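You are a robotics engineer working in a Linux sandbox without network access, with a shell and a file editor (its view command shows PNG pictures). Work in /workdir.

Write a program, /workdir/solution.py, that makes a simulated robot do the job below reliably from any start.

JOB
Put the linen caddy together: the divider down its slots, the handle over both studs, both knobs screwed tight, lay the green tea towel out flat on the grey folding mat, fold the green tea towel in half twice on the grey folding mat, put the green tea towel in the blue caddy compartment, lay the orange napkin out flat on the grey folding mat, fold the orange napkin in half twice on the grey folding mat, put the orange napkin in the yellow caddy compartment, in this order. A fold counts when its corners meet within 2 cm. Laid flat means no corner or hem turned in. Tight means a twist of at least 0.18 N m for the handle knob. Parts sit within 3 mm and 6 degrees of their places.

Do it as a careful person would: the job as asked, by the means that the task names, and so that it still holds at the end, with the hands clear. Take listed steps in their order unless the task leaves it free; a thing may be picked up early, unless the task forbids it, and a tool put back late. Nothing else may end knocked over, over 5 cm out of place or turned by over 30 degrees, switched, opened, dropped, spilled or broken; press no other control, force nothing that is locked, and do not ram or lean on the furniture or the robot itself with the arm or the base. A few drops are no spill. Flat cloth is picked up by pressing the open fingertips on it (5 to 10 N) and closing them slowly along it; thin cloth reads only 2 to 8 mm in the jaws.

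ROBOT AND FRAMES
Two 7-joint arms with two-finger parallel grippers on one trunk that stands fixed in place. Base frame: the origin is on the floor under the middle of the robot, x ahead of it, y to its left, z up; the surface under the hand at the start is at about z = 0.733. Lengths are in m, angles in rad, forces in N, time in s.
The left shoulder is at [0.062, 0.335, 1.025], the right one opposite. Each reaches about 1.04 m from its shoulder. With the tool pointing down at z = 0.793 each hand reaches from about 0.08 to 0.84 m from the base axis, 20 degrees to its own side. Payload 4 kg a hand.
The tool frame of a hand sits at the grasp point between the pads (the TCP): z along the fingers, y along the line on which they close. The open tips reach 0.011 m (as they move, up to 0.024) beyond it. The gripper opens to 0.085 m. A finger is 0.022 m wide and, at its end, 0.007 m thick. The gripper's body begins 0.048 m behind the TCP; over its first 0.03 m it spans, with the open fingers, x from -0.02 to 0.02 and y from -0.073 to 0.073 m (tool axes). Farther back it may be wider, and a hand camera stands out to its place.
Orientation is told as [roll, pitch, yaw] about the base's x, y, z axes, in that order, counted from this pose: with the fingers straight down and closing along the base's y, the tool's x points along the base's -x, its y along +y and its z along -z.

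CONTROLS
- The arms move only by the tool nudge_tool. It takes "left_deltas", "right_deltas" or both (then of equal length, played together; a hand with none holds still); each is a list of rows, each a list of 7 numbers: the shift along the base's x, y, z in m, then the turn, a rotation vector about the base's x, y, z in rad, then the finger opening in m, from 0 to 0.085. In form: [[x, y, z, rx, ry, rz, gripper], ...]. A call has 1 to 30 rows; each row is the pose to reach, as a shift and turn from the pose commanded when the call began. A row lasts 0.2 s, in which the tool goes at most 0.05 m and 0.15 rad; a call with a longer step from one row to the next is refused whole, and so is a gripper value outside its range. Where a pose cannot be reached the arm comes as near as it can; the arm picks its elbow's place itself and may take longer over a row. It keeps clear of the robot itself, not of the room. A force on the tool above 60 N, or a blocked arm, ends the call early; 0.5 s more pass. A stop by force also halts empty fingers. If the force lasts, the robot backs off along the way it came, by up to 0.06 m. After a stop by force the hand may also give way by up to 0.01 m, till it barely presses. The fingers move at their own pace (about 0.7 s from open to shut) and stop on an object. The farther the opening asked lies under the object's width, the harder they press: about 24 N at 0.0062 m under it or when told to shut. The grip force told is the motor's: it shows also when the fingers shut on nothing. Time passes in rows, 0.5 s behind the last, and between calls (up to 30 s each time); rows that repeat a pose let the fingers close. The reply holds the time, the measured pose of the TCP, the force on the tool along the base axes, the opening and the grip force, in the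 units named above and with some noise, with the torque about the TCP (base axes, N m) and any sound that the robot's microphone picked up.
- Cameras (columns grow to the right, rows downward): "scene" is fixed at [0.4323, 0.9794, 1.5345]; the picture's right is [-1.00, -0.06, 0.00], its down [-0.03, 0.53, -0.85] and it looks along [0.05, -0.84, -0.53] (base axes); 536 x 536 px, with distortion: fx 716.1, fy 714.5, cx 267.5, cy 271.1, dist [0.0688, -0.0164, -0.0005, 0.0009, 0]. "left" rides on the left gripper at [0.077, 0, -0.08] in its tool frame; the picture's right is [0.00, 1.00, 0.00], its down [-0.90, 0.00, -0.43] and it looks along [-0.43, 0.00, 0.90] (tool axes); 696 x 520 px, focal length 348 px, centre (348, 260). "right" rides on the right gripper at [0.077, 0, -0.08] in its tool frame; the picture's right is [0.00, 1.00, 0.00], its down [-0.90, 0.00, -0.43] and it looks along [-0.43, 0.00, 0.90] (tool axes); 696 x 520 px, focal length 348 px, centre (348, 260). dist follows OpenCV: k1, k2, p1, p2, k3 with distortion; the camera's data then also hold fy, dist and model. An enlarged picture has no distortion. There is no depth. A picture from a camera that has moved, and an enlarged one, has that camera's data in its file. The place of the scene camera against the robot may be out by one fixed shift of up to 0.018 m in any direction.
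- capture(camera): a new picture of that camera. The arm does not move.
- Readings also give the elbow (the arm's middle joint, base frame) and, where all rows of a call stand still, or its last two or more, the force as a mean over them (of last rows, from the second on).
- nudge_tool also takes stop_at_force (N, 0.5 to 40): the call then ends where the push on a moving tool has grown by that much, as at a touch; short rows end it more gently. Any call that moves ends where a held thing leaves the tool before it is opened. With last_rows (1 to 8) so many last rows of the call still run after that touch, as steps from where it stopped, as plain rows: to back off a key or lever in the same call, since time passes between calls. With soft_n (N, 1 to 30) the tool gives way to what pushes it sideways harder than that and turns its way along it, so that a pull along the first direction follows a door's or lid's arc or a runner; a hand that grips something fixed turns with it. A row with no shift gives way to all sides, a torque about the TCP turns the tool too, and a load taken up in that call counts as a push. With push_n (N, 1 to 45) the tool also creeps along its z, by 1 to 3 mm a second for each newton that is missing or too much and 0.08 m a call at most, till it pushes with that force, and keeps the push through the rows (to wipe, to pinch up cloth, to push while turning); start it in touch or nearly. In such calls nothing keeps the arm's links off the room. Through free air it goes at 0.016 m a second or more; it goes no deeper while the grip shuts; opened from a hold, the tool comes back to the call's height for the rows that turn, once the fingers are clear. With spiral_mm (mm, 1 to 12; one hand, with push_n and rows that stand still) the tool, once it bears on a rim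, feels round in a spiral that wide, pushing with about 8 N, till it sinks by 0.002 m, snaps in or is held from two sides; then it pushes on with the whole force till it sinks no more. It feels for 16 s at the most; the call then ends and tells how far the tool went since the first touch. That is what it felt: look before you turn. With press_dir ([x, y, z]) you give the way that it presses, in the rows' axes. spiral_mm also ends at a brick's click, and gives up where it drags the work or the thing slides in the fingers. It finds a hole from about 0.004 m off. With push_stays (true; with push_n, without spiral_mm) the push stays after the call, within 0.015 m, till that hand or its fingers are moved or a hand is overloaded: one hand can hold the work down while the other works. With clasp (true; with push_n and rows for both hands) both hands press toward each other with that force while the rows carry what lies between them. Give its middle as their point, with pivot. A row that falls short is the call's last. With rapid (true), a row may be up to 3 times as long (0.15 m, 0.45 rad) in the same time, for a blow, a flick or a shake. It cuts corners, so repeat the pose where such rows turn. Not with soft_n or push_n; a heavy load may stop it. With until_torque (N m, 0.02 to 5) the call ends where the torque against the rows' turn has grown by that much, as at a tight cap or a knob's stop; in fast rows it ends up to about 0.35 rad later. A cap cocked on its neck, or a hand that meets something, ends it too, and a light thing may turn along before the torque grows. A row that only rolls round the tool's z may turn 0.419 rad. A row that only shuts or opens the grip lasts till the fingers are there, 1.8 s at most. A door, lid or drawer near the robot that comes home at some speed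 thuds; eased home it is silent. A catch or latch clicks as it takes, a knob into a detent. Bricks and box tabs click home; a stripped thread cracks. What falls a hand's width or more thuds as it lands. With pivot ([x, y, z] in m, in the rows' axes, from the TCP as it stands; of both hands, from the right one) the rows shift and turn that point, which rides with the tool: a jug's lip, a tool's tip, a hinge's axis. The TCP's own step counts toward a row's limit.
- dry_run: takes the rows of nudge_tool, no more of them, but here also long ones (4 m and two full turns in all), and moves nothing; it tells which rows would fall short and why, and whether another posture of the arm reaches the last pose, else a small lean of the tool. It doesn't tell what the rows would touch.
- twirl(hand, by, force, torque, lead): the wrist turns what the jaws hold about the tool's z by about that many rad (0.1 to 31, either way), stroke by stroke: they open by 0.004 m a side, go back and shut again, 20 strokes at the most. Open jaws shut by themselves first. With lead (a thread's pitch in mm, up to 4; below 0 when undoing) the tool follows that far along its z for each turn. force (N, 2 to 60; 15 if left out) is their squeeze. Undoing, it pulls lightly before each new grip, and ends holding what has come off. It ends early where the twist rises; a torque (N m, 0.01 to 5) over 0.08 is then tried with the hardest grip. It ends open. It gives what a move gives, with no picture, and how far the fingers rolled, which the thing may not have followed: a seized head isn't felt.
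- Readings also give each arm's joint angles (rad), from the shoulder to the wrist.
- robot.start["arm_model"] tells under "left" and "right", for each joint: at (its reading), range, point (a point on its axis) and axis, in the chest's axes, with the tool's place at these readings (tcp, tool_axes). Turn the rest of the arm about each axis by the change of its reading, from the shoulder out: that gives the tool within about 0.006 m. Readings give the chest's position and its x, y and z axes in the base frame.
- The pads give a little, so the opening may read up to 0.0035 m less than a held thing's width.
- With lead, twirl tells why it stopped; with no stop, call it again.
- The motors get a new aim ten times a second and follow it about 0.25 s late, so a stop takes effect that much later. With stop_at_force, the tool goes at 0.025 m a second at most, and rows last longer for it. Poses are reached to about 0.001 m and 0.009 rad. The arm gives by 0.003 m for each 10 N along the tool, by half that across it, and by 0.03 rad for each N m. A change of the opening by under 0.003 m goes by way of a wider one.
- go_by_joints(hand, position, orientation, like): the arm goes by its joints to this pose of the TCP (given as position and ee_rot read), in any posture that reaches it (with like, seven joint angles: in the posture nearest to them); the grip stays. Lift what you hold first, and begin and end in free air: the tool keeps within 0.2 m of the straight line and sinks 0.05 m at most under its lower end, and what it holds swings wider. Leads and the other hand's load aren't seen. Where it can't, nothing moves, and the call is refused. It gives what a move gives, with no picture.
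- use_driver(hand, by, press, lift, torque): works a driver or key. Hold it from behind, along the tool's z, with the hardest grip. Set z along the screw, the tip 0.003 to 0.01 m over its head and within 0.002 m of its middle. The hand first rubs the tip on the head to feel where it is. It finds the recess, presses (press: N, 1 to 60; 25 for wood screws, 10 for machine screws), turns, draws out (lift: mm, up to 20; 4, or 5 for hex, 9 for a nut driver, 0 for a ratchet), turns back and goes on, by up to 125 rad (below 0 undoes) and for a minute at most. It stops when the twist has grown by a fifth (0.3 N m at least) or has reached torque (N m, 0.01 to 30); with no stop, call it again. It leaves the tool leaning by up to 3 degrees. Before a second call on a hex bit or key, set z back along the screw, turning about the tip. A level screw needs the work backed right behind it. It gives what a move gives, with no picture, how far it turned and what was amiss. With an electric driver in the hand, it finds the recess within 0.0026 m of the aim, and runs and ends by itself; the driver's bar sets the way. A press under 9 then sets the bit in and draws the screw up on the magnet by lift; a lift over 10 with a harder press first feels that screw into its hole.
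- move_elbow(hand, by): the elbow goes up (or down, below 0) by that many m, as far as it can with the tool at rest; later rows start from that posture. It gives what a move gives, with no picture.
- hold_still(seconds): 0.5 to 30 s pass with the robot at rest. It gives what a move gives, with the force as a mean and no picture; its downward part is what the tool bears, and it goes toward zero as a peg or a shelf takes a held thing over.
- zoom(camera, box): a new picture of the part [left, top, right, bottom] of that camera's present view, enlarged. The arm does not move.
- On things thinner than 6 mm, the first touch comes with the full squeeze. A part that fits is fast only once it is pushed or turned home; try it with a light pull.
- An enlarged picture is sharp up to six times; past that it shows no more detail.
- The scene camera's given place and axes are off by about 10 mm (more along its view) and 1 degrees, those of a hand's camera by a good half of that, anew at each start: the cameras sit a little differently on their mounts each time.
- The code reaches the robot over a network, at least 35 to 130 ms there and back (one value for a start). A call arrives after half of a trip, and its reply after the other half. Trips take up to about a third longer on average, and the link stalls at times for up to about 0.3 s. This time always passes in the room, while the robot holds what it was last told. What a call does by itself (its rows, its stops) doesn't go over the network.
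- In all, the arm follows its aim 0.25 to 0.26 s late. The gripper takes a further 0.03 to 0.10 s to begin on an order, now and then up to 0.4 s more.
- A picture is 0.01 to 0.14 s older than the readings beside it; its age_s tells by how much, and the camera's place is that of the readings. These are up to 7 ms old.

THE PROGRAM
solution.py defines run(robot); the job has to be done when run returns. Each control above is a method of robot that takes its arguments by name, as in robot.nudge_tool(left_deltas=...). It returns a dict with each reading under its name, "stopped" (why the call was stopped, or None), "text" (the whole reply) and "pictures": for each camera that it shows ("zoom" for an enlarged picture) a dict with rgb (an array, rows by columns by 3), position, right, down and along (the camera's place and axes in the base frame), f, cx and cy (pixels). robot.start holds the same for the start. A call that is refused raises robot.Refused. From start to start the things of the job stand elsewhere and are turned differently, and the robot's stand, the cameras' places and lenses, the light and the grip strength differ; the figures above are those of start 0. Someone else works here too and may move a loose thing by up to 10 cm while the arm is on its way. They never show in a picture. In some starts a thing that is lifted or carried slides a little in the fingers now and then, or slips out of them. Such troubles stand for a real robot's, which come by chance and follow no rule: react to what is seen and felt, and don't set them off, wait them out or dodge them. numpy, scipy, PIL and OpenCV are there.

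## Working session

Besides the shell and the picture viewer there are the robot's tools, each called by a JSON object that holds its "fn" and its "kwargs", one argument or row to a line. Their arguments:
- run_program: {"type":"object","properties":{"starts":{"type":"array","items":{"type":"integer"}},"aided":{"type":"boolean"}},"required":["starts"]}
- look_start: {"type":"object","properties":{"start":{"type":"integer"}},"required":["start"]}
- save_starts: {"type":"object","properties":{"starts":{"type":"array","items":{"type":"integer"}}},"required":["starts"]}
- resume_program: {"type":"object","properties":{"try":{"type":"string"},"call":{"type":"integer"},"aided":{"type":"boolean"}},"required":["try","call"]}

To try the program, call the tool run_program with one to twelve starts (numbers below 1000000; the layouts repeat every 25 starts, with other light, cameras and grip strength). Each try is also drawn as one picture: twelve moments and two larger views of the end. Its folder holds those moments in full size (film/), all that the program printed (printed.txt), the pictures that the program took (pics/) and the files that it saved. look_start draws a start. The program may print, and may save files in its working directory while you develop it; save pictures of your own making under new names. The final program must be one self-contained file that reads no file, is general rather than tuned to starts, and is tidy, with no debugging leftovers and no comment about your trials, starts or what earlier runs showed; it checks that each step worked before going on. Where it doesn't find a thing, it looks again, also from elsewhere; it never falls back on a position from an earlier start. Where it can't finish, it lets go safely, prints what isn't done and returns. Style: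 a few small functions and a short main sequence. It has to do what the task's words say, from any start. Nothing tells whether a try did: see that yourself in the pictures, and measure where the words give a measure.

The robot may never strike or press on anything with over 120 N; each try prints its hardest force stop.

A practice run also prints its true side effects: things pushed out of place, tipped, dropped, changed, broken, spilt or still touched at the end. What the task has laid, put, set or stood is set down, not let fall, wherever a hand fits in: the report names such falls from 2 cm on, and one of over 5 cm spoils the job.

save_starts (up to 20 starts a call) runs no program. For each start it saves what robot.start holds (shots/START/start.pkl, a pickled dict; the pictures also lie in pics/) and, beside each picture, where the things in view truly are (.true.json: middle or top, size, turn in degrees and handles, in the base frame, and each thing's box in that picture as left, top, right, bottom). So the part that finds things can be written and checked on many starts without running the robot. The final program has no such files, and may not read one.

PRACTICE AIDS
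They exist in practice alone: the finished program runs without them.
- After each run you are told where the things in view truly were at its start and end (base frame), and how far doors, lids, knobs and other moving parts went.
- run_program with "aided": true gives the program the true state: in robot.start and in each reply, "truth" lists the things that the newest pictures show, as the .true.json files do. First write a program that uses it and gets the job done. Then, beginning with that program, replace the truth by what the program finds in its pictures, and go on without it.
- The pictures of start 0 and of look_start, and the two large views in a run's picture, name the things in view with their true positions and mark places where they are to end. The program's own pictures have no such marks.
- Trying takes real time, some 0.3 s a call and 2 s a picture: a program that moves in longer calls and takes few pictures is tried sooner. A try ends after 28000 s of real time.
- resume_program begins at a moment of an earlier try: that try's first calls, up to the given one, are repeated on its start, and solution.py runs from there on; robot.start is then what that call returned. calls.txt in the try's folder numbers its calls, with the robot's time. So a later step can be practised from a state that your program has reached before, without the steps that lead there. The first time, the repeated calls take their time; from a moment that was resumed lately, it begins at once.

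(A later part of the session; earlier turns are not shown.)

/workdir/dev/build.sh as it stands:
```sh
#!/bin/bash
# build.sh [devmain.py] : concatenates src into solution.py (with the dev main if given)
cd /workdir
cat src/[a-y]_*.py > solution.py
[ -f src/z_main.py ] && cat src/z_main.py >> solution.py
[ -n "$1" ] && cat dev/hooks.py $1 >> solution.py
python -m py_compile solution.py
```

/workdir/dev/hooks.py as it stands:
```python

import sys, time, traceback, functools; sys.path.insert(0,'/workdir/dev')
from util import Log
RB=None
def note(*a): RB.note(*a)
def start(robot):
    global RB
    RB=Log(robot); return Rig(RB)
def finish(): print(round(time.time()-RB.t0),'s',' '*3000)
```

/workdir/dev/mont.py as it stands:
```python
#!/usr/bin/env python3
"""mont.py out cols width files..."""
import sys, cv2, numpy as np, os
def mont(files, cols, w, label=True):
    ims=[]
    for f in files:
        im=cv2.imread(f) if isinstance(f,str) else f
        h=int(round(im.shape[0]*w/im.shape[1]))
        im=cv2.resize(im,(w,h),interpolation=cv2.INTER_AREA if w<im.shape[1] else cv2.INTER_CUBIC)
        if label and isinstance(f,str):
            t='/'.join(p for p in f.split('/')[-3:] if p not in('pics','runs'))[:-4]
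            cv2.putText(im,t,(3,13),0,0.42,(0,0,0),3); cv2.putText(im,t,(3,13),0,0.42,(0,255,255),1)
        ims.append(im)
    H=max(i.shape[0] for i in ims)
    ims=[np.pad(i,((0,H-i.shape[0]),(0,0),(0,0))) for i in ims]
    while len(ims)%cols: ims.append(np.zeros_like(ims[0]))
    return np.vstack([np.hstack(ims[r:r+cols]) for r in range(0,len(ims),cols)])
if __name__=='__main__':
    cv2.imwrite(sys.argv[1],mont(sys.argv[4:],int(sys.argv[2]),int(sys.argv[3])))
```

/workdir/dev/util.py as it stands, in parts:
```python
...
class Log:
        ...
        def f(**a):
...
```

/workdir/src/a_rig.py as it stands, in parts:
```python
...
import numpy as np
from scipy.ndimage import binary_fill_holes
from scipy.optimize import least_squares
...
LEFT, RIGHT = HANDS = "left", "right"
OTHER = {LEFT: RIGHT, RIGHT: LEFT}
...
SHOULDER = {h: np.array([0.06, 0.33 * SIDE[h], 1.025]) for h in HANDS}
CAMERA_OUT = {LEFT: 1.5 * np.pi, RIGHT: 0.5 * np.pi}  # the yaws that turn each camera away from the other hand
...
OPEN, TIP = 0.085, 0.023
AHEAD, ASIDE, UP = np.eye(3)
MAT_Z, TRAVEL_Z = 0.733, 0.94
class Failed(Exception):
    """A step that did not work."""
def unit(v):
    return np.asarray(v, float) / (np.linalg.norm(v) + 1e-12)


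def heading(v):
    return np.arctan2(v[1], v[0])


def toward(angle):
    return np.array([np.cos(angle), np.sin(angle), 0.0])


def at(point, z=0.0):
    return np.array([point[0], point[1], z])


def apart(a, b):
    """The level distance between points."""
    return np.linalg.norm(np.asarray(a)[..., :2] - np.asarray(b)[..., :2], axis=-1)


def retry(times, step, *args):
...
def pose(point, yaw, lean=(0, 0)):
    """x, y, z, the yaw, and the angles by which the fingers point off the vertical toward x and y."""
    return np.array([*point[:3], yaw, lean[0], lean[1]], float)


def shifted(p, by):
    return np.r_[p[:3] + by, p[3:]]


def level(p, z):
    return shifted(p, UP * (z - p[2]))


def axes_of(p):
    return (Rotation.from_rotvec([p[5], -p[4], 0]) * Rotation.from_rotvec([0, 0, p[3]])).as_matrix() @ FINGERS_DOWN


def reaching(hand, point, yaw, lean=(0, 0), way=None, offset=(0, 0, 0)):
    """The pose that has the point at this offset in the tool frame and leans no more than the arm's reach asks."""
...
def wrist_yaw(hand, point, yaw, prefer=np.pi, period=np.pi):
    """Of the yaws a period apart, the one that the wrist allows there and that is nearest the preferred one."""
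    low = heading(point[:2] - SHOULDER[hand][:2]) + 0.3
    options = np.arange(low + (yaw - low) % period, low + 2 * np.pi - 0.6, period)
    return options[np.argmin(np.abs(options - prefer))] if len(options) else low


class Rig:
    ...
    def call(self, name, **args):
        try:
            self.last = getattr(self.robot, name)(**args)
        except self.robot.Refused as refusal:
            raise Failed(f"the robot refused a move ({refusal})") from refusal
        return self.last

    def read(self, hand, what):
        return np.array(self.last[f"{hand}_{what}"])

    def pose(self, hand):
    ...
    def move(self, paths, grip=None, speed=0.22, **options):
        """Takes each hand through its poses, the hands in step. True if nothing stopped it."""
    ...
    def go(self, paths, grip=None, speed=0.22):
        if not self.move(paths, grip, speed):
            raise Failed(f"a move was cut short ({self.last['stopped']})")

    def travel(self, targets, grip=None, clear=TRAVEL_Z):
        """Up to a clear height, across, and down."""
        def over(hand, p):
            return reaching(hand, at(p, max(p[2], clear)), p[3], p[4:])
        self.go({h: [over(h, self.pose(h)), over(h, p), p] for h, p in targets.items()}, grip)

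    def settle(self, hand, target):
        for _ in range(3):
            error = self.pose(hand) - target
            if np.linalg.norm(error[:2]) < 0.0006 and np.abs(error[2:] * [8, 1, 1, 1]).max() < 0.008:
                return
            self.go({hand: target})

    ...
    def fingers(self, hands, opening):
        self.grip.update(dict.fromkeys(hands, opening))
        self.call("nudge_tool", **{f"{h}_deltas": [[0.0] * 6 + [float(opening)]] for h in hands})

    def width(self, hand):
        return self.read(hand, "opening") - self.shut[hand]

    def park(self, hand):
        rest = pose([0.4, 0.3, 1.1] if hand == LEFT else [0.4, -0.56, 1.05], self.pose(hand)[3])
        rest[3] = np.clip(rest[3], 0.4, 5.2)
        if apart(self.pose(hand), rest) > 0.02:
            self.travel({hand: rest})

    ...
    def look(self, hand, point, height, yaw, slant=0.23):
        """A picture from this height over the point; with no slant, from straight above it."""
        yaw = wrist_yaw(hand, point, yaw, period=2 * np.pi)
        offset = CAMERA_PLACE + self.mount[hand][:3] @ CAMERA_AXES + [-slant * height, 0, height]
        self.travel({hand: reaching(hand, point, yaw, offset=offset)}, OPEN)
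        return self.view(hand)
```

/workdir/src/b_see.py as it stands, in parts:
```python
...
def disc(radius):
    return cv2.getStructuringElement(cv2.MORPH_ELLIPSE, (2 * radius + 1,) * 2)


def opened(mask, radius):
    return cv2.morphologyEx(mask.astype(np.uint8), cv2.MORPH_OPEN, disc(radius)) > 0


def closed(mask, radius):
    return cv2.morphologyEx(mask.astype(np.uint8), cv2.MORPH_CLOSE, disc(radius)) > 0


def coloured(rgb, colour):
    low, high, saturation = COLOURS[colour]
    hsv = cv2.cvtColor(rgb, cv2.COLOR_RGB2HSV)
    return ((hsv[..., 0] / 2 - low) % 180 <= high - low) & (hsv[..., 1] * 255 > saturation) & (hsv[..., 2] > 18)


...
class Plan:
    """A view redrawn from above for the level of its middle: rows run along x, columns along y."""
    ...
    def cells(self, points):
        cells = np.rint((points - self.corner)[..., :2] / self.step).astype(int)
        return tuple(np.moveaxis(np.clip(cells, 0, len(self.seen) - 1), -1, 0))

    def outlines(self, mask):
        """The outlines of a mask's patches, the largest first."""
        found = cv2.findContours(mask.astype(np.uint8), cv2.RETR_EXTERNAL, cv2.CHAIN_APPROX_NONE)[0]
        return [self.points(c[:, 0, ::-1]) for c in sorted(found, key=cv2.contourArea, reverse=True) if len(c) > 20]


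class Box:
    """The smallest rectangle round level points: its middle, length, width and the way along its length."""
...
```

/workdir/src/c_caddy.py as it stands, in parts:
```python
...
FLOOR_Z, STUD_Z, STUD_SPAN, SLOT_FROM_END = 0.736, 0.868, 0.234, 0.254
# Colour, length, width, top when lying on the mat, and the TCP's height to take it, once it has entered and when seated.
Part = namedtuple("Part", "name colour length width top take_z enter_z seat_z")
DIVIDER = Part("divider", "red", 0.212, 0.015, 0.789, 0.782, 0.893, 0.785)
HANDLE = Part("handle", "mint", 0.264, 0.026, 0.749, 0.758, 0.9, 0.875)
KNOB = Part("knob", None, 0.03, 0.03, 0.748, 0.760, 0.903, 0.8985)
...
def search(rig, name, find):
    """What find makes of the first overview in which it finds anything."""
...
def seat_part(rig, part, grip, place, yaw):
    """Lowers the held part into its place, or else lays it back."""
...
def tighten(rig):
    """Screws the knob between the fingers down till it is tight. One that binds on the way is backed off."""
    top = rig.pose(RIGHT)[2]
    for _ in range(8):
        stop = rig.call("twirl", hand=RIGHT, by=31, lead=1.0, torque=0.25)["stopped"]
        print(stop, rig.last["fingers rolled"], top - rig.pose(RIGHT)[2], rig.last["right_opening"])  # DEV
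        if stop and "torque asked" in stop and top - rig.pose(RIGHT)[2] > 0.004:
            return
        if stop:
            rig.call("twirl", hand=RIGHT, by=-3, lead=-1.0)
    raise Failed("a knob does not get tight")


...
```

```bash
cd /workdir; python - <<'E'
p='src/c_caddy.py'; s=open(p).read()
a=s.index('    top = rig.pose(RIGHT)[2]\n'); b=s.index('    raise Failed("a knob does not')
s=s[:a]+'''    turned = 0
    for _ in range(10):
        reply = rig.call("twirl", hand=RIGHT, by=31, lead=1.0, torque=0.25)
        turned += abs(reply["fingers rolled"])
        if reply["stopped"] and turned < LEAST_TURN:
            turned -= abs(rig.call("twirl", hand=RIGHT, by=-min(turned + 0.1, 6), lead=-1.0)["fingers rolled"])
        elif "torque asked" in (reply["stopped"] or ""):
            return
'''+s[b:]
s=s.replace("# Colour, length","LEAST_TURN = 25  # rad that a knob must have run down its stud before a stiff twist means that it is tight\n# Colour, length")
open(p,'w').write(s)
E
cat dev/fold1.py; sed -n 1,200p dev/aided_asm.py | head -60; tail -3 runs/035_start3/calls.txt runs/035_start20/calls.txt runs/034_start*/calls.txt | grep -v '^$'
```

```text
from pipe1 import *
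def TC(x,name): return np.array(x.rb.truth[name]['own_corners'])
def sort4(C):
    o=np.argsort(C[:,0]); n=o[:2]; f=o[2:]
    n=n[np.argsort(C[n,1])]; f=f[np.argsort(C[f,1])]
    return {R:n[0],L:n[1]},{R:f[0],L:f[1]}
def fold1(x,name,H=0.42):
    rig,rb=x.rig,x.rb
    C=TC(x,name); iN,iF=sort4(C); N={h:C[iN[h]] for h in iN}; F={h:C[iF[h]] for h in iN}
    t=unit(at(F[L]-F[R],0)); u=-np.cross(UP,t)
    b={h:unit(u-SG[h]*t) for h in (L,R)}; b2={h:unit(-u-SG[h]*t) for h in (L,R)}
    x.edge({h:(N[h]-b[h]*max(0,N[h][2]-0.745),b[h],YAW[h]) for h in (L,R)},e=0.03,g=0.012,tilt=0.05,zoom=False)
    paths={}; Y={}
    for h in (L,R):
        a=rig.pose(h); e=F[h]+b2[h]*0.03; D=np.linalg.norm((e-a[:3])[:2]); y=Y[h]=wrist_yaw(h,e,heading(b2[h])+np.pi/2,YAW[h])
        paths[h]=[P(h,at(a[:2]+(e[:2]-a[:2])*s,0.764+v*D),a[3]+(y-a[3])*min(1,s*1.25)) for s,v in ((0.05,0.1),(H,H),(0.5,H),(0.82,0.1))]
    rig.move(paths,speed=0.12)
    x.snap(L); x.snap(R); C=TC(x,name); rb.note('mid',C.tolist())
    rig.move({h:[P(h,at(C[iF[h]]+b2[h]*0.03-u*s,z),Y[h]) for s,z in((0.03,0.775),(0,0.766))] for h in (L,R)},speed=0.08)
    x.snap(L); C=TC(x,name); rb.note('held',C.tolist())
    rig.fingers([L,R],0.04)
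    rig.move({h:rig.pose(h)+[0,0,0.05,0,0,0] for h in (L,R)})
    return x.top(name,'f1')
def fold2_one(x,name,frac=0.42,e=0.04,H=0.35,h=R,src=L):
    rig,rb=x.rig,x.rb
    C=TC(x,name); o=np.argsort(C[:,1]); i={R:o[:2],L:o[2:]}; A=C[i[src]].mean(0); B=C[i[OT[src]]].mean(0)
    d=unit(at(B-A,0)); n=np.cross(UP,d); n=n*-np.sign(n[0]); w=SZ[name][1]/2
    p=A+n*w*frac
    x.edge({h:(p,d,np.pi)},e=e,g=0.015,tilt=0.04)
    a=rig.pose(h); q=B+n*w*frac-d*e; D=np.linalg.norm((q-a[:3])[:2])
    rig.move({h:[P(h,at(a[:2]+(q[:2]-a[:2])*s,0.766+v*D),a[3]) for s,v in ((0.05,0.1),(H,H),(0.5,H))]},speed=0.12)
    x.snap('scene',about=q,size=0.25); rb.note('top',TC(x,name).tolist())
    rig.move({h:[P(h,at(a[:2]+(q[:2]-a[:2])*s,0.766+v*D),a[3]) for s,v in ((0.8,0.12),)]},speed=0.12)
    x.snap('scene',about=q,size=0.25); C=TC(x,name); rb.note('mid',C.tolist()); q=C[i[OT[src]]].mean(0)+n*w*frac-d*e
    rig.move({h:[P(h,at(q-d*s,z),a[3]) for s,z in((0.025,0.777),(0,0.769))]},speed=0.08)
    x.snap('scene',about=q,size=0.25)
    rig.fingers([h],0.05)
    rig.move({h:rig.pose(h)+[0,0,0.05,0,0,0]})
    x.top(name,'f2'); x.snap('scene',about=q,size=0.2)
def iron(x,tg,z=0.7615):
    rig=x.rig
    Y={h:wrist_yaw(h,p,heading(b)+np.pi/2,YAW[h]) for h,(p,b) in tg.items()}
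    rig.move({h:[P(h,at(rig.pose(h),max(0.83,rig.pose(h)[2])),rig.pose(h)[3]),P(h,at(p+b*0.06,0.82),Y[h]),P(h,at(p+b*0.06,0.77),Y[h])] for h,(p,b) in tg.items()},grip=0.0)
    rig.move({h:[P(h,at(p+b*0.05,z),Y[h]),P(h,at(p+b*0.008,z),Y[h]),P(h,at(p+b*0.008,z-0.005),Y[h])] for h,(p,b) in tg.items()},speed=0.04)
    rig.move({h:rig.pose(h)+[0,0,0.05,0,0,0] for h in tg})
def fold1b(x,name,back=True,arc=((0.1,0.13),(0.3,0.33),(0.5,0.5),(0.7,0.36),(0.87,0.18))):
    rig,rb=x.rig,x.rb
    C=TC(x,name); iN,iF=sort4(C); t=unit(at(C[iF[L]]-C[iF[R]],0)); u=-np.cross(UP,t)
    if back: iN,iF,u=iF,iN,-u
    N={h:C[iN[h]] for h in iN}; F={h:C[iF[h]] for h in iN}
    b={h:unit(u-SG[h]*t) for h in (L,R)}; b2={h:unit(-u-SG[h]*t) for h in (L,R)}
    x.edge({h:(N[h]-b[h]*max(0,N[h][2]-0.745),b[h],YAW[h]) for h in (L,R)},e=0.03,g=0.012,tilt=0.05,zoom=False)
    paths={}; Y={}
    for h in (L,R):
        a=rig.pose(h); e=F[h]+b2[h]*0.03; D=np.linalg.norm((e-a[:3])[:2]); y=Y[h]=wrist_yaw(h,e,heading(b2[h])+np.pi/2,YAW[h])
        paths[h]=[P(h,at(a[:2]+(e[:2]-a[:2])*s,0.762+v*D),a[3]+(y-a[3])*min(1,s*1.25)) for s,v in arc]
    rig.move({h:p[:3] for h,p in paths.items()},speed=0.12); x.snap('scene',about=x.m,size=0.3); rb.note('apex',TC(x,name).tolist())
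    rig.move({h:p[3:] for h,p in paths.items()},speed=0.12)
    x.snap('scene',about=x.m,size=0.3); C=TC(x,name); rb.note('mid',C.tolist())
    rig.move({h:[P(h,at(C[iF[h]]+b2[h]*0.03-u*s,z),Y[h]) for s,z in((0,0.766),)] for h in (L,R)},speed=0.08)
    x.snap(L); C=TC(x,name); rb.note('held',C.tolist())
    rig.fingers([L,R],0.04)
    rig.move({h:rig.pose(h)+[0,0,0.05,0,0,0] for h in (L,R)})
    return x.top(name,'f1')
def fold2_mid(x,name,h=R,w=0.07,frac=0.45):
    rig,rb=x.rig,x.rb
    C=TC(x,name); o=np.argsort(C[:,1]); A=C[o[:2]].mean(0); B=C[o[2:]].mean(0); c=np.array(rb.truth[name]['centre'])
    d=unit(at(A-B,0)); n=np.cross(UP,d); n=n*np.sign(n@(c-A)); p=(A+B)/2+n*SZ[name][1]/2*frac
    y=wrist_yaw(h,p,heading(d)+np.pi/2,2*np.pi)
    x.pinch({h:P(h,at(p,0.75),y)},w,rows=8); x.jaws(h); x.snap('scene',about=p,size=0.25)
    rig.move({h:P(h,at(p-d*0.08,0.90),y)},speed=0.1); x.snap('scene',about=at(p,0.8),size=0.25); rb.note('hang',TC(x,name).tolist())
    rig.move({h:[P(h,at(p+d*s,z),y) for s,z in((-0.06,0.872),(0.01,0.845))]},speed=0.1); x.snap('scene',about=p,size=0.25)
    rig.move({h:[P(h,at(p+d*s,z),y) for s,z in((0.07,0.80),(0.11,0.77))]},speed=0.1); x.snap('scene',about=p,size=0.25); rb.note('down',TC(x,name).tolist())
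    rig.fingers([h],0.05)
    rig.move({h:rig.pose(h)+[0,0,0.06,0,0,0]})
    x.top(name,'f2'); x.snap('scene',about=p,size=0.2)
ARC=((0.1,0.13),(0.3,0.33),(0.5,0.48),(0.7,0.40),(0.87,0.24))
def strip(x,name,src):
    C=TC(x,name); o=np.argsort(C[:,1]); i={R:o[:2],L:o[2:]}; A=C[i[src]].mean(0); B=C[i[OT[src]]].mean(0); c=np.array(x.rb.truth[name]['centre'])
    d=unit(at(B-A,0)); n=np.cross(UP,d); n=n*np.sign(n@(c-A))
    return A,B,d,n,i[OT[src]]
def fold2_one(x,name,frac=0.4,e=0.04,h=R,src=L,lean=0.0):
    rig,rb=x.rig,x.rb
    A,B,d,n,iB=strip(x,name,src); w=SZ[name][1]/2; A=A-d*0.01
    p=A+n*w*frac
    x.edge({h:(p,d,np.pi)},e=e,g=0.015,tilt=0.04)
    a=rig.pose(h); q=B+n*w*frac-d*(e-0.018); D=np.linalg.norm((q-a[:3])[:2])
    path=[P(h,at(a[:2]+(q[:2]-a[:2])*s,0.764+v*D),a[3],-d*lean*s) for s,v in ARC]
    rig.move({h:path[:3]},speed=0.1)
    x.snap('scene',about=q,size=0.25); rb.note('top',TC(x,name).tolist())
    rig.move({h:path[3:]},speed=0.1)
    x.snap('scene',about=q,size=0.25); C=TC(x,name); rb.note('mid',C.tolist()); q=q+C[iB].mean(0)-B
    rig.move({h:P(h,at(q,0.770),a[3],-d*lean)},speed=0.08)
    x.snap('scene',about=q,size=0.25); rb.note('end',TC(x,name).tolist())
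    rig.fingers([h],0.05)
    rig.move({h:rig.pose(h)+[0,0,0.05,0,0,0]})
    x.top(name,'f2'); x.snap('scene',about=q,size=0.2)
def fold2_two(x,name,src=L,e=0.032,short=0.012,apart=0.22):
    rig,rb=x.rig,x.rb
    A,B,d,n,iB=strip(x,name,src); w=SZ[name][1]/2-0.005; A=A-d*0.008-n*0.008
    s={L:1,R:-1}; N={L:A,R:A+n*w}; F={L:B,R:B+n*w}
    b={h:unit(d+s[h]*n) for h in s}; b2={h:unit(-d+s[h]*n) for h in s}; Y0={L:0,R:np.pi}
    rig.move({R:P(R,at(F[R],0.95),np.pi)})
    x.edge({L:(N[L],b[L],Y0[L])},e=e,g=0.012,tilt=0.05)
    a=rig.pose(L); rig.move({L:pose(a[:3]+[0,0,0.006],a[3],n[:2]*0.4)})
    x.edge({R:(N[R],b[R],Y0[R])},e=e,g=0.012,tilt=0.05); x.snap('scene',about=A,size=0.25)
    paths={}; Y={}
    for h in (L,R):
        a=rig.pose(h); q=F[h]+b2[h]*(e-short); D=np.linalg.norm((q-a[:3])[:2]); y=Y[h]=a[3]-s[h]*np.pi/2*0.9
        q=F[h]+b2[h]*e+d*short
        paths[h]=[P(h,at(a[:2]+(q[:2]-a[:2])*u,0.764+v*D),a[3]+(y-a[3])*min(1,u*1.25),n*s[h]*apart) for u,v in ARC+((1,0.03),)]
    rig.move({h:p[:3] for h,p in paths.items()},speed=0.1); x.snap('scene',about=B,size=0.25); rb.note('apex',TC(x,name).tolist())
    rig.move({h:p[3:] for h,p in paths.items()},speed=0.1); x.snap('scene',about=B,size=0.25); rb.note('end',TC(x,name).tolist())
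    rig.fingers([L,R],0.04)
    rig.move({h:rig.pose(h)+[0,0,0.05,0,0,0] for h in (L,R)})
    rig.move({R:P(R,at(F[R]+n*0.05,0.95),np.pi)})
    x.top(name,'f2'); x.snap('scene',about=B,size=0.2)
def view_box(x,name,c):
    rig,rb=x.rig,x.rb
    rig.move({R:[P(R,at(rig.pose(R),0.95),rig.pose(R)[3]),P(R,at(c,0.98),np.pi/2)]},grip=OPEN); x.snap(R); x.snap('scene',about=c,size=0.22)
    t=rb.truth[name]; rb.note('box',t['own_corners'],t['lies_open'],t['top_z'],t['centre'])
def carry_corner(x,name,comp,e=0.04):
    rig,rb=x.rig,x.rb; C=TC(x,name); b=unit([1,1,0]); A=C.mean(0); c=np.array(rb.truth[comp]['top'])
    x.edge({R:(A,b,np.pi*0.75)},e=e,g=0.025,tilt=0.06); y=rig.pose(R)[3]
    g=unit([0.2,0.15,0]); E=c-[0.1,0.075,0]+b*e; l=0.25-e
    rig.move({R:[P(R,at(A+g*0.2,0.98),y),P(R,at(A+g*0.2,1.05),y)]},speed=0.12); x.snap('scene',about=at(A+g*0.2,0.9),size=0.25)
    rig.move({R:[P(R,at(E+g*(l-0.02),1.05),y),P(R,at(E+g*(l-0.02),0.76+l),y)]},speed=0.12); x.snap('scene',about=at(c,0.8),size=0.25)
    rig.move({R:[P(R,at(E+g*l*s,0.765+l*v),y) for s,v in((0.6,0.8),(0.4,0.6))]},speed=0.1); x.snap('scene',about=at(c,0.8),size=0.25)
    rig.move({R:[P(R,at(E+g*l*s,0.765+l*v),y) for s,v in((0.15,0.3),(0,0.05))]},speed=0.1); x.snap('scene',about=at(c,0.8),size=0.25)
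    rig.fingers([R],0.035); view_box(x,name,c)
def carry_spine(x,name,comp,e=0.04,frac=0.45):
    rig,rb=x.rig,x.rb; C=TC(x,name); b=unit([0,-1,0]); A=C.mean(0); c=np.array(rb.truth[comp]['top']); m=np.array(rb.truth[name]['centre'])
    p=np.array([A[0]+0.19*frac,m[1]+0.07,0.74])
    x.edge({R:(p,b,0.1)},e=e,g=0.02,tilt=0.06); y=rig.pose(R)[3]
    E=c+[0.19*(frac-0.5),0.085-e,0]; l=0.145-e
    rig.move({R:[P(R,at(p+b*0.10,0.86),y),P(R,at(p+b*0.12,0.95),y)]},speed=0.1); x.snap('scene',about=at(p+b*0.1,0.85),size=0.25)
    rig.move({R:[P(R,at(E+b*0.18,0.95),y),P(R,at(E+b*0.18,0.86),y)]},speed=0.15); x.snap('scene',about=at(c,0.8),size=0.25)
    rig.move({R:[P(R,at(E+b*0.10,0.84),y)]},speed=0.08); x.snap('scene',about=at(c,0.8),size=0.25)
    rig.move({R:[P(R,at(E+b*0.04,0.81),y),P(R,at(E,0.778),y)]},speed=0.08); x.snap('scene',about=at(c,0.8),size=0.25)
    rig.fingers([R],0.035); view_box(x,name,c)
from base import *
def lean_for(hand,p,reach=WRIST_REACH):
    d=unit((np.asarray(p)-SHOULDER[hand])[:2])
    for a in np.arange(0,1.3,0.02):
        w=np.asarray(p)-WRIST_TO_TCP*np.array([*(d*np.sin(a)),-np.cos(a)])
        if np.linalg.norm(w-SHOULDER[hand])<reach: break
    return d*a
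def assemble(rig, rb, look=False):
    H='right'
    T=dict(rb.truth)
    c=np.array(T['linen caddy']['centre']); mid=c+[0.02,0,0]
    Y=np.pi/2
    if look:
        for p,y,l in [(mid+[0,0.03,0.02],Y,(0,0.3)),(mid+[0.0,0.05,0.0],Y,(0,0.1)),(mid+[-0.07,0.05,0.0],0.6,(0.1,0.1))]:
            rig.move({H:[pose(at(mid,0.95),y),pose(p,y,l)]}); rb.capture(camera=H); rb.zoom(camera=H,box=[228,200,468,440])
        rig.move({H:[pose(at(mid+[-0.07,0,0],0.95),y)]})
    def pick(t,z,open_,yaw):
        p=np.array(t['centre'])
        rig.move({H:[pose(at(rig.pose(H),0.93),rig.pose(H)[3]),pose(at(p,0.93),yaw),pose(at(p,z+0.04),yaw)]},grip=open_)
        rig.move({H:pose(at(p,z),yaw)},speed=0.1); rig.move({H:pose(at(p,z),yaw)})
        rig.fingers([H],0.0)
        rig.move({H:pose(at(p,0.95),yaw)})
    t=T['caddy divider']; yaw=wrist_yaw(H,t['centre'],np.radians(t['yaw']),np.pi/2)
    pick(t,0.782,0.045,yaw)
    rig.move({H:[pose(at(mid,0.95),Y),pose(at(mid,0.935),Y)]}); rig.move({H:pose(at(mid,0.93),Y)})
    rig.move({H:pose(at(mid,0.775),Y)},stop_at_force=15); rb.capture(camera=H)
    rig.move({H:pose(at(mid,0.765),Y)},stop_at_force=35); rb.capture(camera=H)
    rig.fingers([H],0.045)
    t=T['caddy handle']; yaw=wrist_yaw(H,t['centre'],np.radians(t['yaw']),np.pi/2)
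    pick(t,0.757,0.05,yaw)
    rig.move({H:[pose(at(mid,0.95),Y),pose(at(mid,0.92),Y)]}); rig.move({H:pose(at(mid,0.915),Y)})
    rig.move({H:pose(at(mid,0.86),Y)},stop_at_force=10)
    rig.fingers([H],0.05)
    for k,sg in ((0,-1),(1,1)):
        t=T[f'handle knob{k}']
        pick(t,0.757,0.055,4.7)
        s=mid+[0,sg*0.117,0]
        rig.move({H:[pose(at(s,0.95),Y),pose(at(s,0.92),Y)]}); rig.move({H:pose(at(s,0.915),Y)})
        rig.move({H:pose(at(s,0.88),Y)},stop_at_force=5)
        rig.fingers([H],0.05)
    rig.move({H:[pose(at(s,1.0),Y)]})tail: option used in invalid context -- 3
```

```bash
cd /workdir; ls runs/016_start*/v*.png | tr '\n' ' '; dev/mont.py view/a.png 4 420 runs/016_start*/v*tri.png runs/016_start*/v*top.png
```

```text
runs/016_start0/v00_right.png runs/016_start0/v01_right.png runs/016_start0/v02_left.png runs/016_start0/v03_left.png runs/016_start0/v04_tri.png runs/016_start0/v05_top.png runs/016_start0/v06_top.png runs/016_start2/v00_right.png runs/016_start2/v01_right.png runs/016_start2/v02_left.png runs/016_start2/v03_left.png runs/016_start2/v04_tri.png runs/016_start2/v05_top.png runs/016_start2/v06_top.png runs/016_start4/v00_right.png runs/016_start4/v01_right.png runs/016_start4/v02_left.png runs/016_start4/v03_left.png runs/016_start4/v04_tri.png runs/016_start4/v05_top.png runs/016_start4/v06_top.png runs/016_start5/v00_right.png runs/016_start5/v01_right.png runs/016_start5/v02_left.png runs/016_start5/v03_left.png runs/016_start5/v04_tri.png runs/016_start5/v05_top.png runs/016_start5/v06_top.png 
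```

View /workdir/view/a.png

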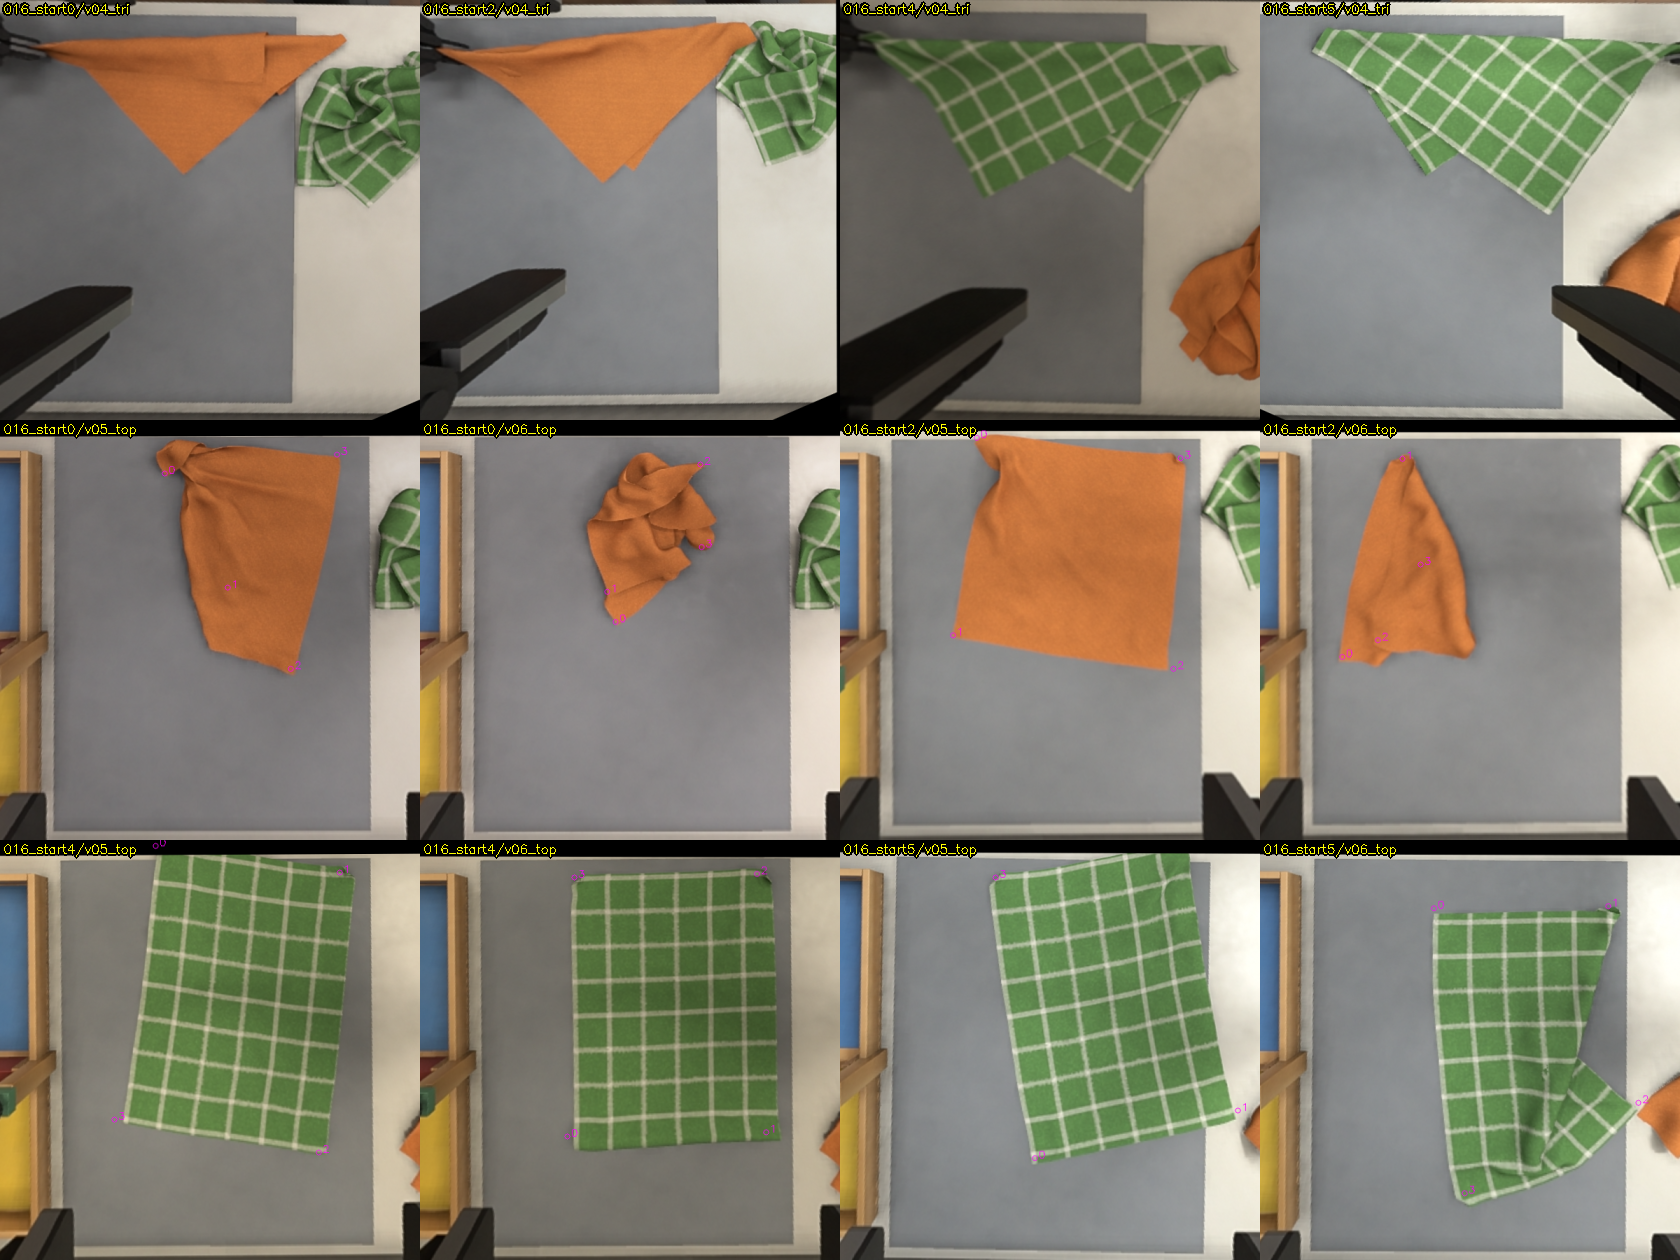

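```bash
cd /workdir; cat > src/d_cloth.py <<'E'


# ---------------------------------------------------------------- seeing and pinching cloth

Cloth = namedtuple("Cloth", "name colour width length floor")
TOWEL = Cloth("green tea towel", "green", 0.295, 0.395, "blue")
NAPKIN = Cloth("orange napkin", "orange", 0.31, 0.31, "yellow")
Corner = namedtuple("Corner", "point inward angle missing")
LOW_Z = MAT_Z + TIP + 0.008


class Shape:
    """A cloth's outline on the table, in even steps, counter-clockwise."""
    STEP = 0.002

    def __init__(self, outline):
        area = cv2.contourArea(np.float32(outline[:, :2]), oriented=True)
        outline = gaussian_filter1d(outline[::1 if area > 0 else -1], 1.5, axis=0, mode="wrap")
        run = np.r_[0, np.cumsum(apart(outline[1:], outline[:-1]))]
        self.outline = np.column_stack([np.interp(np.arange(0, run[-1], self.STEP), run, c) for c in outline.T])
        self.area, self.middle = abs(area), self.outline.mean(axis=0)

    def stretch(self, index, start, end):
        steps = np.arange(round(start / self.STEP), round(end / self.STEP), np.sign(end), dtype=int)
        return self.outline.take(index + steps, axis=0, mode="wrap")

    def corner(self, index, span=0.07):
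        """Where the hems on both sides of an outline point meet, and how far the cloth's tip falls short of that."""
        hems = [self.stretch(index, 0.02 * side, span * side) for side in (1, -1)]
        (a, b), (u, v) = [h.mean(axis=0) for h in hems], [unit(np.polyfit(range(len(h)), h, 1)[0]) for h in hems]
        angle = (heading(v) - heading(u)) % (2 * np.pi)
        point = a + u * np.cross(b - a, v)[2] / np.sin(angle) if 1 < angle < 2.2 else self.outline[index]
        return Corner(point, toward(heading(u) + angle / 2), angle, apart(self.outline, point).min())

    def tip(self, way):
        """The corner that reaches farthest this way, at the place where the cloth really ends."""
        index = np.argmax(self.outline @ way)
        for _ in range(2):
            near = np.arange(index - 12, index + 13) % len(self.outline)
            depth = self.outline[near] @ self.corner(index).inward
            index = near[int(np.median(np.flatnonzero(depth < depth.min() + 0.003)))]
        return self.corner(index)._replace(point=self.outline[index])

    def corners(self):
        """All places where the outline turns sharply outward."""
        chords = np.roll(self.outline, -20, axis=0) - self.outline
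        turn = np.angle((chords @ [1, 1j, 0]) / np.roll(chords @ [1, 1j, 0], 20))
        return [self.corner(i) for i in np.flatnonzero((turn == maximum_filter1d(turn, 41, mode="wrap")) & (turn > 0.9))]


def cloth_in(view, cloth, low, high, z=MAT_Z + 0.002):
    """The shape of the cloth between two corners of the table, or None."""
    plan = Plan(view, at((low + high) / 2, z), np.max(high - low) / 2, 0.0015)
    points = plan.points(np.moveaxis(np.indices(plan.seen.shape), 0, -1))[..., :2]
    within = np.all((points > low[:2]) & (points < high[:2]), axis=2)
    mask = closed(opened(coloured(plan.rgb, cloth.colour) & within & plan.seen, 1), 5)
    for outline in plan.outlines(mask)[:1]:
        shape = Shape(outline)
        shape.whole = (cv2.erode(np.uint8(plan.seen), disc(3))[plan.cells(outline)] == 0).sum() < 5
        shape.plan, shape.mask = plan, mask
        if shape.area > 0.004:
            return shape
    return None


def find_cloth(rig, hand, mat, cloth, near, whole=True):
    """The cloth's shape, from a view that shows all of it if that is asked for."""
    shape = None
    for yaw, height in ((np.pi, 0.5), (np.pi, 0.58), (CAMERA_OUT[hand], 0.55), (CAMERA_OUT[OTHER[hand]], 0.55)):
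        view = rig.look(hand, at(near, MAT_Z), height, yaw)
        shape = cloth_in(view, cloth, mat.low - [0.05, 0, 0], mat.high + [0.03, 0.35, 0]) or shape
        if shape and (shape.whole or not whole):
            break
        near = shape.middle if shape else mat.middle + 0.1 * ASIDE
    if shape is None:
        raise Failed(f"the {cloth.name} is nowhere to be seen")
    return shape


def pinch(rig, hand, point, inward, yaw, inside=0.03, outside=0.012):
    """Presses one fingertip on the cloth so far inside a point, and draws the other up to it along the table."""
    opening, tilt = inside + outside, 0.05 * (outside > 0)
    middle = at(point + inward * (inside - outside) / 2, LOW_Z)
    target = reaching(hand, middle, wrist_yaw(hand, middle, heading(inward) + np.pi / 2, yaw), inward * tilt,
                      np.cross(UP, inward))
    target = shifted(target, -at(axes_of(target)[:, 2]) * 0.015)
    rig.travel({hand: shifted(target, 0.05 * UP)}, opening, clear=0.86)
    rig.move({hand: shifted(target, 0.01 * UP)}, speed=0.1)
    rig.move({hand: level(target, MAT_Z)}, stop_at_force=3)
    slide = (inward - UP * tilt) * opening / 2
    rows = [[*map(float, slide * part), 0.0, 0.0, 0.0, opening * (1 - part)] for part in np.arange(-2, 7).clip(0) / 6]
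    rig.call("nudge_tool", push_n=6, **{f"{hand}_deltas": rows})
    rig.grip[hand] = 0.0
    if rig.width(hand) < 0.0004:
        raise Failed("the pinch took no cloth")


def let_go(rig, hands):
    rig.fingers(hands, 0.045)
    rig.go({hand: shifted(rig.pose(hand), 0.06 * UP) for hand in hands})


def pull_taut(rig, longest, force):
    """Draws the left hand away from the right till the cloth between them is taut; how far apart they end."""
    left, right = rig.pose(LEFT), rig.pose(RIGHT)
    way = unit(left[:3] - right[:3])
    if rig.move({LEFT: shifted(left, way * (longest - apart(left, right)))}, speed=0.012, stop_at_force=force):
        raise Failed("the cloth does not come taut between the hands")
    return apart(rig.pose(LEFT), rig.pose(RIGHT))


# ---------------------------------------------------------------- laying a cloth out flat

SLANT = unit([0.45, -0.89, 0])  # the line along which a cloth is drawn out, clear of the caddy and the other cloth


def slant_end(mat):
    return mat.middle + [0.16, -0.13, 0]


def trail(rig, mat, cloth):
    """Lets the cloth hang from the right hand and draws it out on the table, so that its lowest corner trails."""
    diagonal, end, yaw = np.hypot(cloth.width, cloth.length), slant_end(mat), heading(-SLANT) + np.pi / 2
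    here = rig.pose(RIGHT)
    rig.go({RIGHT: [reaching(RIGHT, at(here, LOW_Z + 0.7 * diagonal), here[3]),
                    reaching(RIGHT, at(end - SLANT * (diagonal + 0.07), LOW_Z + diagonal), yaw)]})
    rig.call("hold_still", seconds=1.0)
    rig.go({RIGHT: [reaching(RIGHT, at(end - SLANT * back, LOW_Z + up), yaw)
                    for back, up in ((0.25, 0.25), (0.03, 0.08), (0, 0))]}, speed=0.18)


def take_anywhere(rig, mat, cloth, shape):
    """Pinches the cloth a little inside its edge, on the side that is nearest the right arm."""
    depth = cv2.distanceTransform(np.uint8(binary_fill_holes(shape.mask)), cv2.DIST_L2, 5) * shape.plan.step
    points = shape.plan.points(np.argwhere(depth > min(0.025, 0.8 * depth.max())))
    point = points[np.argmin(apart(points, mat.middle - 0.1 * AHEAD))]
    across = np.cross(UP, unit(at(point - SHOULDER[RIGHT])))
    pinch(rig, RIGHT, point - across * 0.025, across, np.pi, 0.05, 0)


def take_diagonal(rig, mat, cloth, shape):
    """Ends with a corner in each hand, the two opposite each other."""
    diagonal, end = np.hypot(cloth.width, cloth.length), slant_end(mat)
    take_anywhere(rig, mat, cloth, shape)
    trail(rig, mat, cloth)
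    for _ in range(3):
        let_go(rig, [RIGHT])
        tip = find_cloth(rig, RIGHT, mat, cloth, end - SLANT * 0.25).tip(-SLANT)
        pinch(rig, RIGHT, tip.point, tip.inward, heading(-SLANT) + np.pi / 2)
        trail(rig, mat, cloth)
        tip = find_cloth(rig, LEFT, mat, cloth, end - SLANT * diagonal, whole=False).tip(-SLANT)
        if apart(tip.point, end) > diagonal - 0.075:
            pinch(rig, LEFT, tip.point, tip.inward, heading(-SLANT) + np.pi / 2)
            return
        rig.park(LEFT)
    raise Failed(f"no corner of the {cloth.name} came free")


def lay_triangle(rig, mat, cloth):
    """Lifts the cloth by its diagonal and lays it down doubled, the two free corners trailing toward the robot."""
    diagonal, end, yaw = np.hypot(cloth.width, cloth.length), slant_end(mat), heading(-SLANT) + np.pi / 2
    drop = cloth.width * cloth.length / diagonal

    def hands(span, way):
        return {hand: [reaching(hand, at(end - SLANT * span * (hand == LEFT) - AHEAD * back, LOW_Z + up), yaw)
                       for back, up in way] for hand in HANDS}
    span = apart(rig.pose(LEFT), rig.pose(RIGHT))
    rig.go(hands(span, [(0.05, 0.12), (drop + 0.12, drop + 0.03)]), speed=0.15)
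    span = pull_taut(rig, diagonal + 0.03, 1.2)
    if span < diagonal - 0.08:
        raise Failed("the two corners are not opposite")
    rig.go(hands(span - 0.005, [(drop - 0.02, drop - 0.07), (0.06, 0.025), (0, 0)]), speed=0.15)
E
python - <<'E'
p='/workdir/src/a_rig.py'; s=open(p).read()
s=s.replace("import binary_fill_holes","import binary_fill_holes, gaussian_filter1d, maximum_filter1d")
s=s.replace("[0.4, 0.3, 1.1] if","[0.36, 0.46, 1.12] if")
open(p,'w').write(s)
E
cat >> dev/hooks.py <<'E'
K=[0]
def save(rgb,tag):
    cv2.imwrite(f'v{K[0]:02d}_{tag}.png',np.uint8(np.clip(rgb,0,255))[...,::-1]); K[0]+=1
def TC(cloth): return np.array(RB.truth[cloth.name]['own_corners'])
def draw(shape,cloth,tag):
    pl=shape.plan; im=np.ascontiguousarray(np.uint8(pl.rgb.clip(0,255)))
    P=lambda p:tuple(int(c) for c in pl.cells(np.asarray(p))[::-1])
    for c in shape.corners(): cv2.line(im,P(c.point),P(c.point+c.inward*0.03),(0,0,255),1)
    if cloth.name in RB.truth:
        for c in TC(cloth): cv2.circle(im,P(c),3,(255,0,255),1)
    r,c=pl.cells(shape.middle); h=190; r=int(np.clip(r,h,len(im)-h)); c=int(np.clip(c,h,len(im)-h))
    save(im[r-h:r+h,c-h:c+h],tag)
_find=find_cloth
def find_cloth(rig,hand,mat,cloth,*a,**k):
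    s=_find(rig,hand,mat,cloth,*a,**k); draw(s,cloth,hand[0]+str(RB.n)); return s
_pinch=pinch
def pinch(rig,hand,*a,**k):
    try: return _pinch(rig,hand,*a,**k)
    finally:
        d=[round(float(apart(TC(c),a[0]).min())*1000) for c in (TOWEL,NAPKIN) if c.name in RB.truth]
        print(f'[{RB.n}] pinch {hand[0]} w={rig.width(hand)*1000:.1f} off={min(d,default=None)} lean={np.linalg.norm(rig.pose(hand)[4:]):.2f}',end='; ')
_taut=pull_taut
def pull_taut(*a):
    r=_taut(*a); print(f'taut {r:.3f}',end='; '); return r
def quick(rig):
    """calibration and an aided assembly without screwing"""
    rig.park(LEFT)
    mat=search(rig,'mat',mat_in); rig.gains[RIGHT]=125/mat.grey
    for h in (RIGHT,LEFT): retry(3,calibrate,rig,mat,h)
    rig.fingers(HANDS,0); rig.fingers(HANDS,0)
    for h in HANDS: rig.shut[h]=float(rig.read(h,'opening'))
    RB.f.write(f'# cal {rig.mount[RIGHT]*1000} {rig.gains[RIGHT]}\n')
    import pickle; pickle.dump((rig.mount,rig.gains,rig.shut,mat.__dict__),open('state.pkl','wb'))
    T=dict(RB.truth); mid=np.array(T['linen caddy']['centre'])+[0.02,0,0]
    for part,n,place in ((DIVIDER,'caddy divider',mid),(HANDLE,'caddy handle',mid),(KNOB,'handle knob0',mid-ASIDE*0.117),(KNOB,'handle knob1',mid+ASIDE*0.117)):
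        t=T[n]; p=np.array(t['centre']); yaw=4.71 if part is KNOB else wrist_yaw(RIGHT,p,np.radians(t['yaw']),4.71)
        g=reaching(RIGHT,at(p,part.take_z),yaw); rig.travel({RIGHT:shifted(g,0.04*UP)},part.width+0.024); rig.go({RIGHT:g}); rig.settle(RIGHT,g); rig.fingers([RIGHT],0)
        seat_part(rig,part,rig.pose(RIGHT),place,1.5*np.pi)
    note('assembled')
    return mat
def load(rig,d):
    import pickle
    rig.mount,rig.gains,rig.shut,m=pickle.load(open(f'/workdir/runs/{d}/state.pkl','rb'))
    mat=Box.__new__(Box); mat.__dict__.update(m)
    for h in HANDS: rig.grip[h]=0.0 if rig.read(h,'opening')<0.01 else float(min(OPEN,rig.read(h,'opening')))
    return mat
E
cat > dev/m_t.py <<'E'
def run(robot):
    rig=start(robot)
    try:
        mat=quick(rig)
        cloth=TOWEL if int(abs(RB.robot_seed)*1e4)%2 else NAPKIN
        shape=_find(rig,RIGHT,mat,cloth,mat.middle+0.3*ASIDE)
        take_diagonal(rig,mat,cloth,shape); lay_triangle(rig,mat,cloth); let_go(rig,[LEFT])
        find_cloth(rig,LEFT,mat,cloth,mat.middle+[-0.08,0.1,0],whole=False)
    except Exception: traceback.print_exc(file=sys.stdout,limit=-3)
    finish()
E
sed -i 's/cloth=TOWEL if .*/cloth=TOWEL/' dev/m_t.py; dev/build.sh dev/m_t.py
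```

```text
(no output)
```

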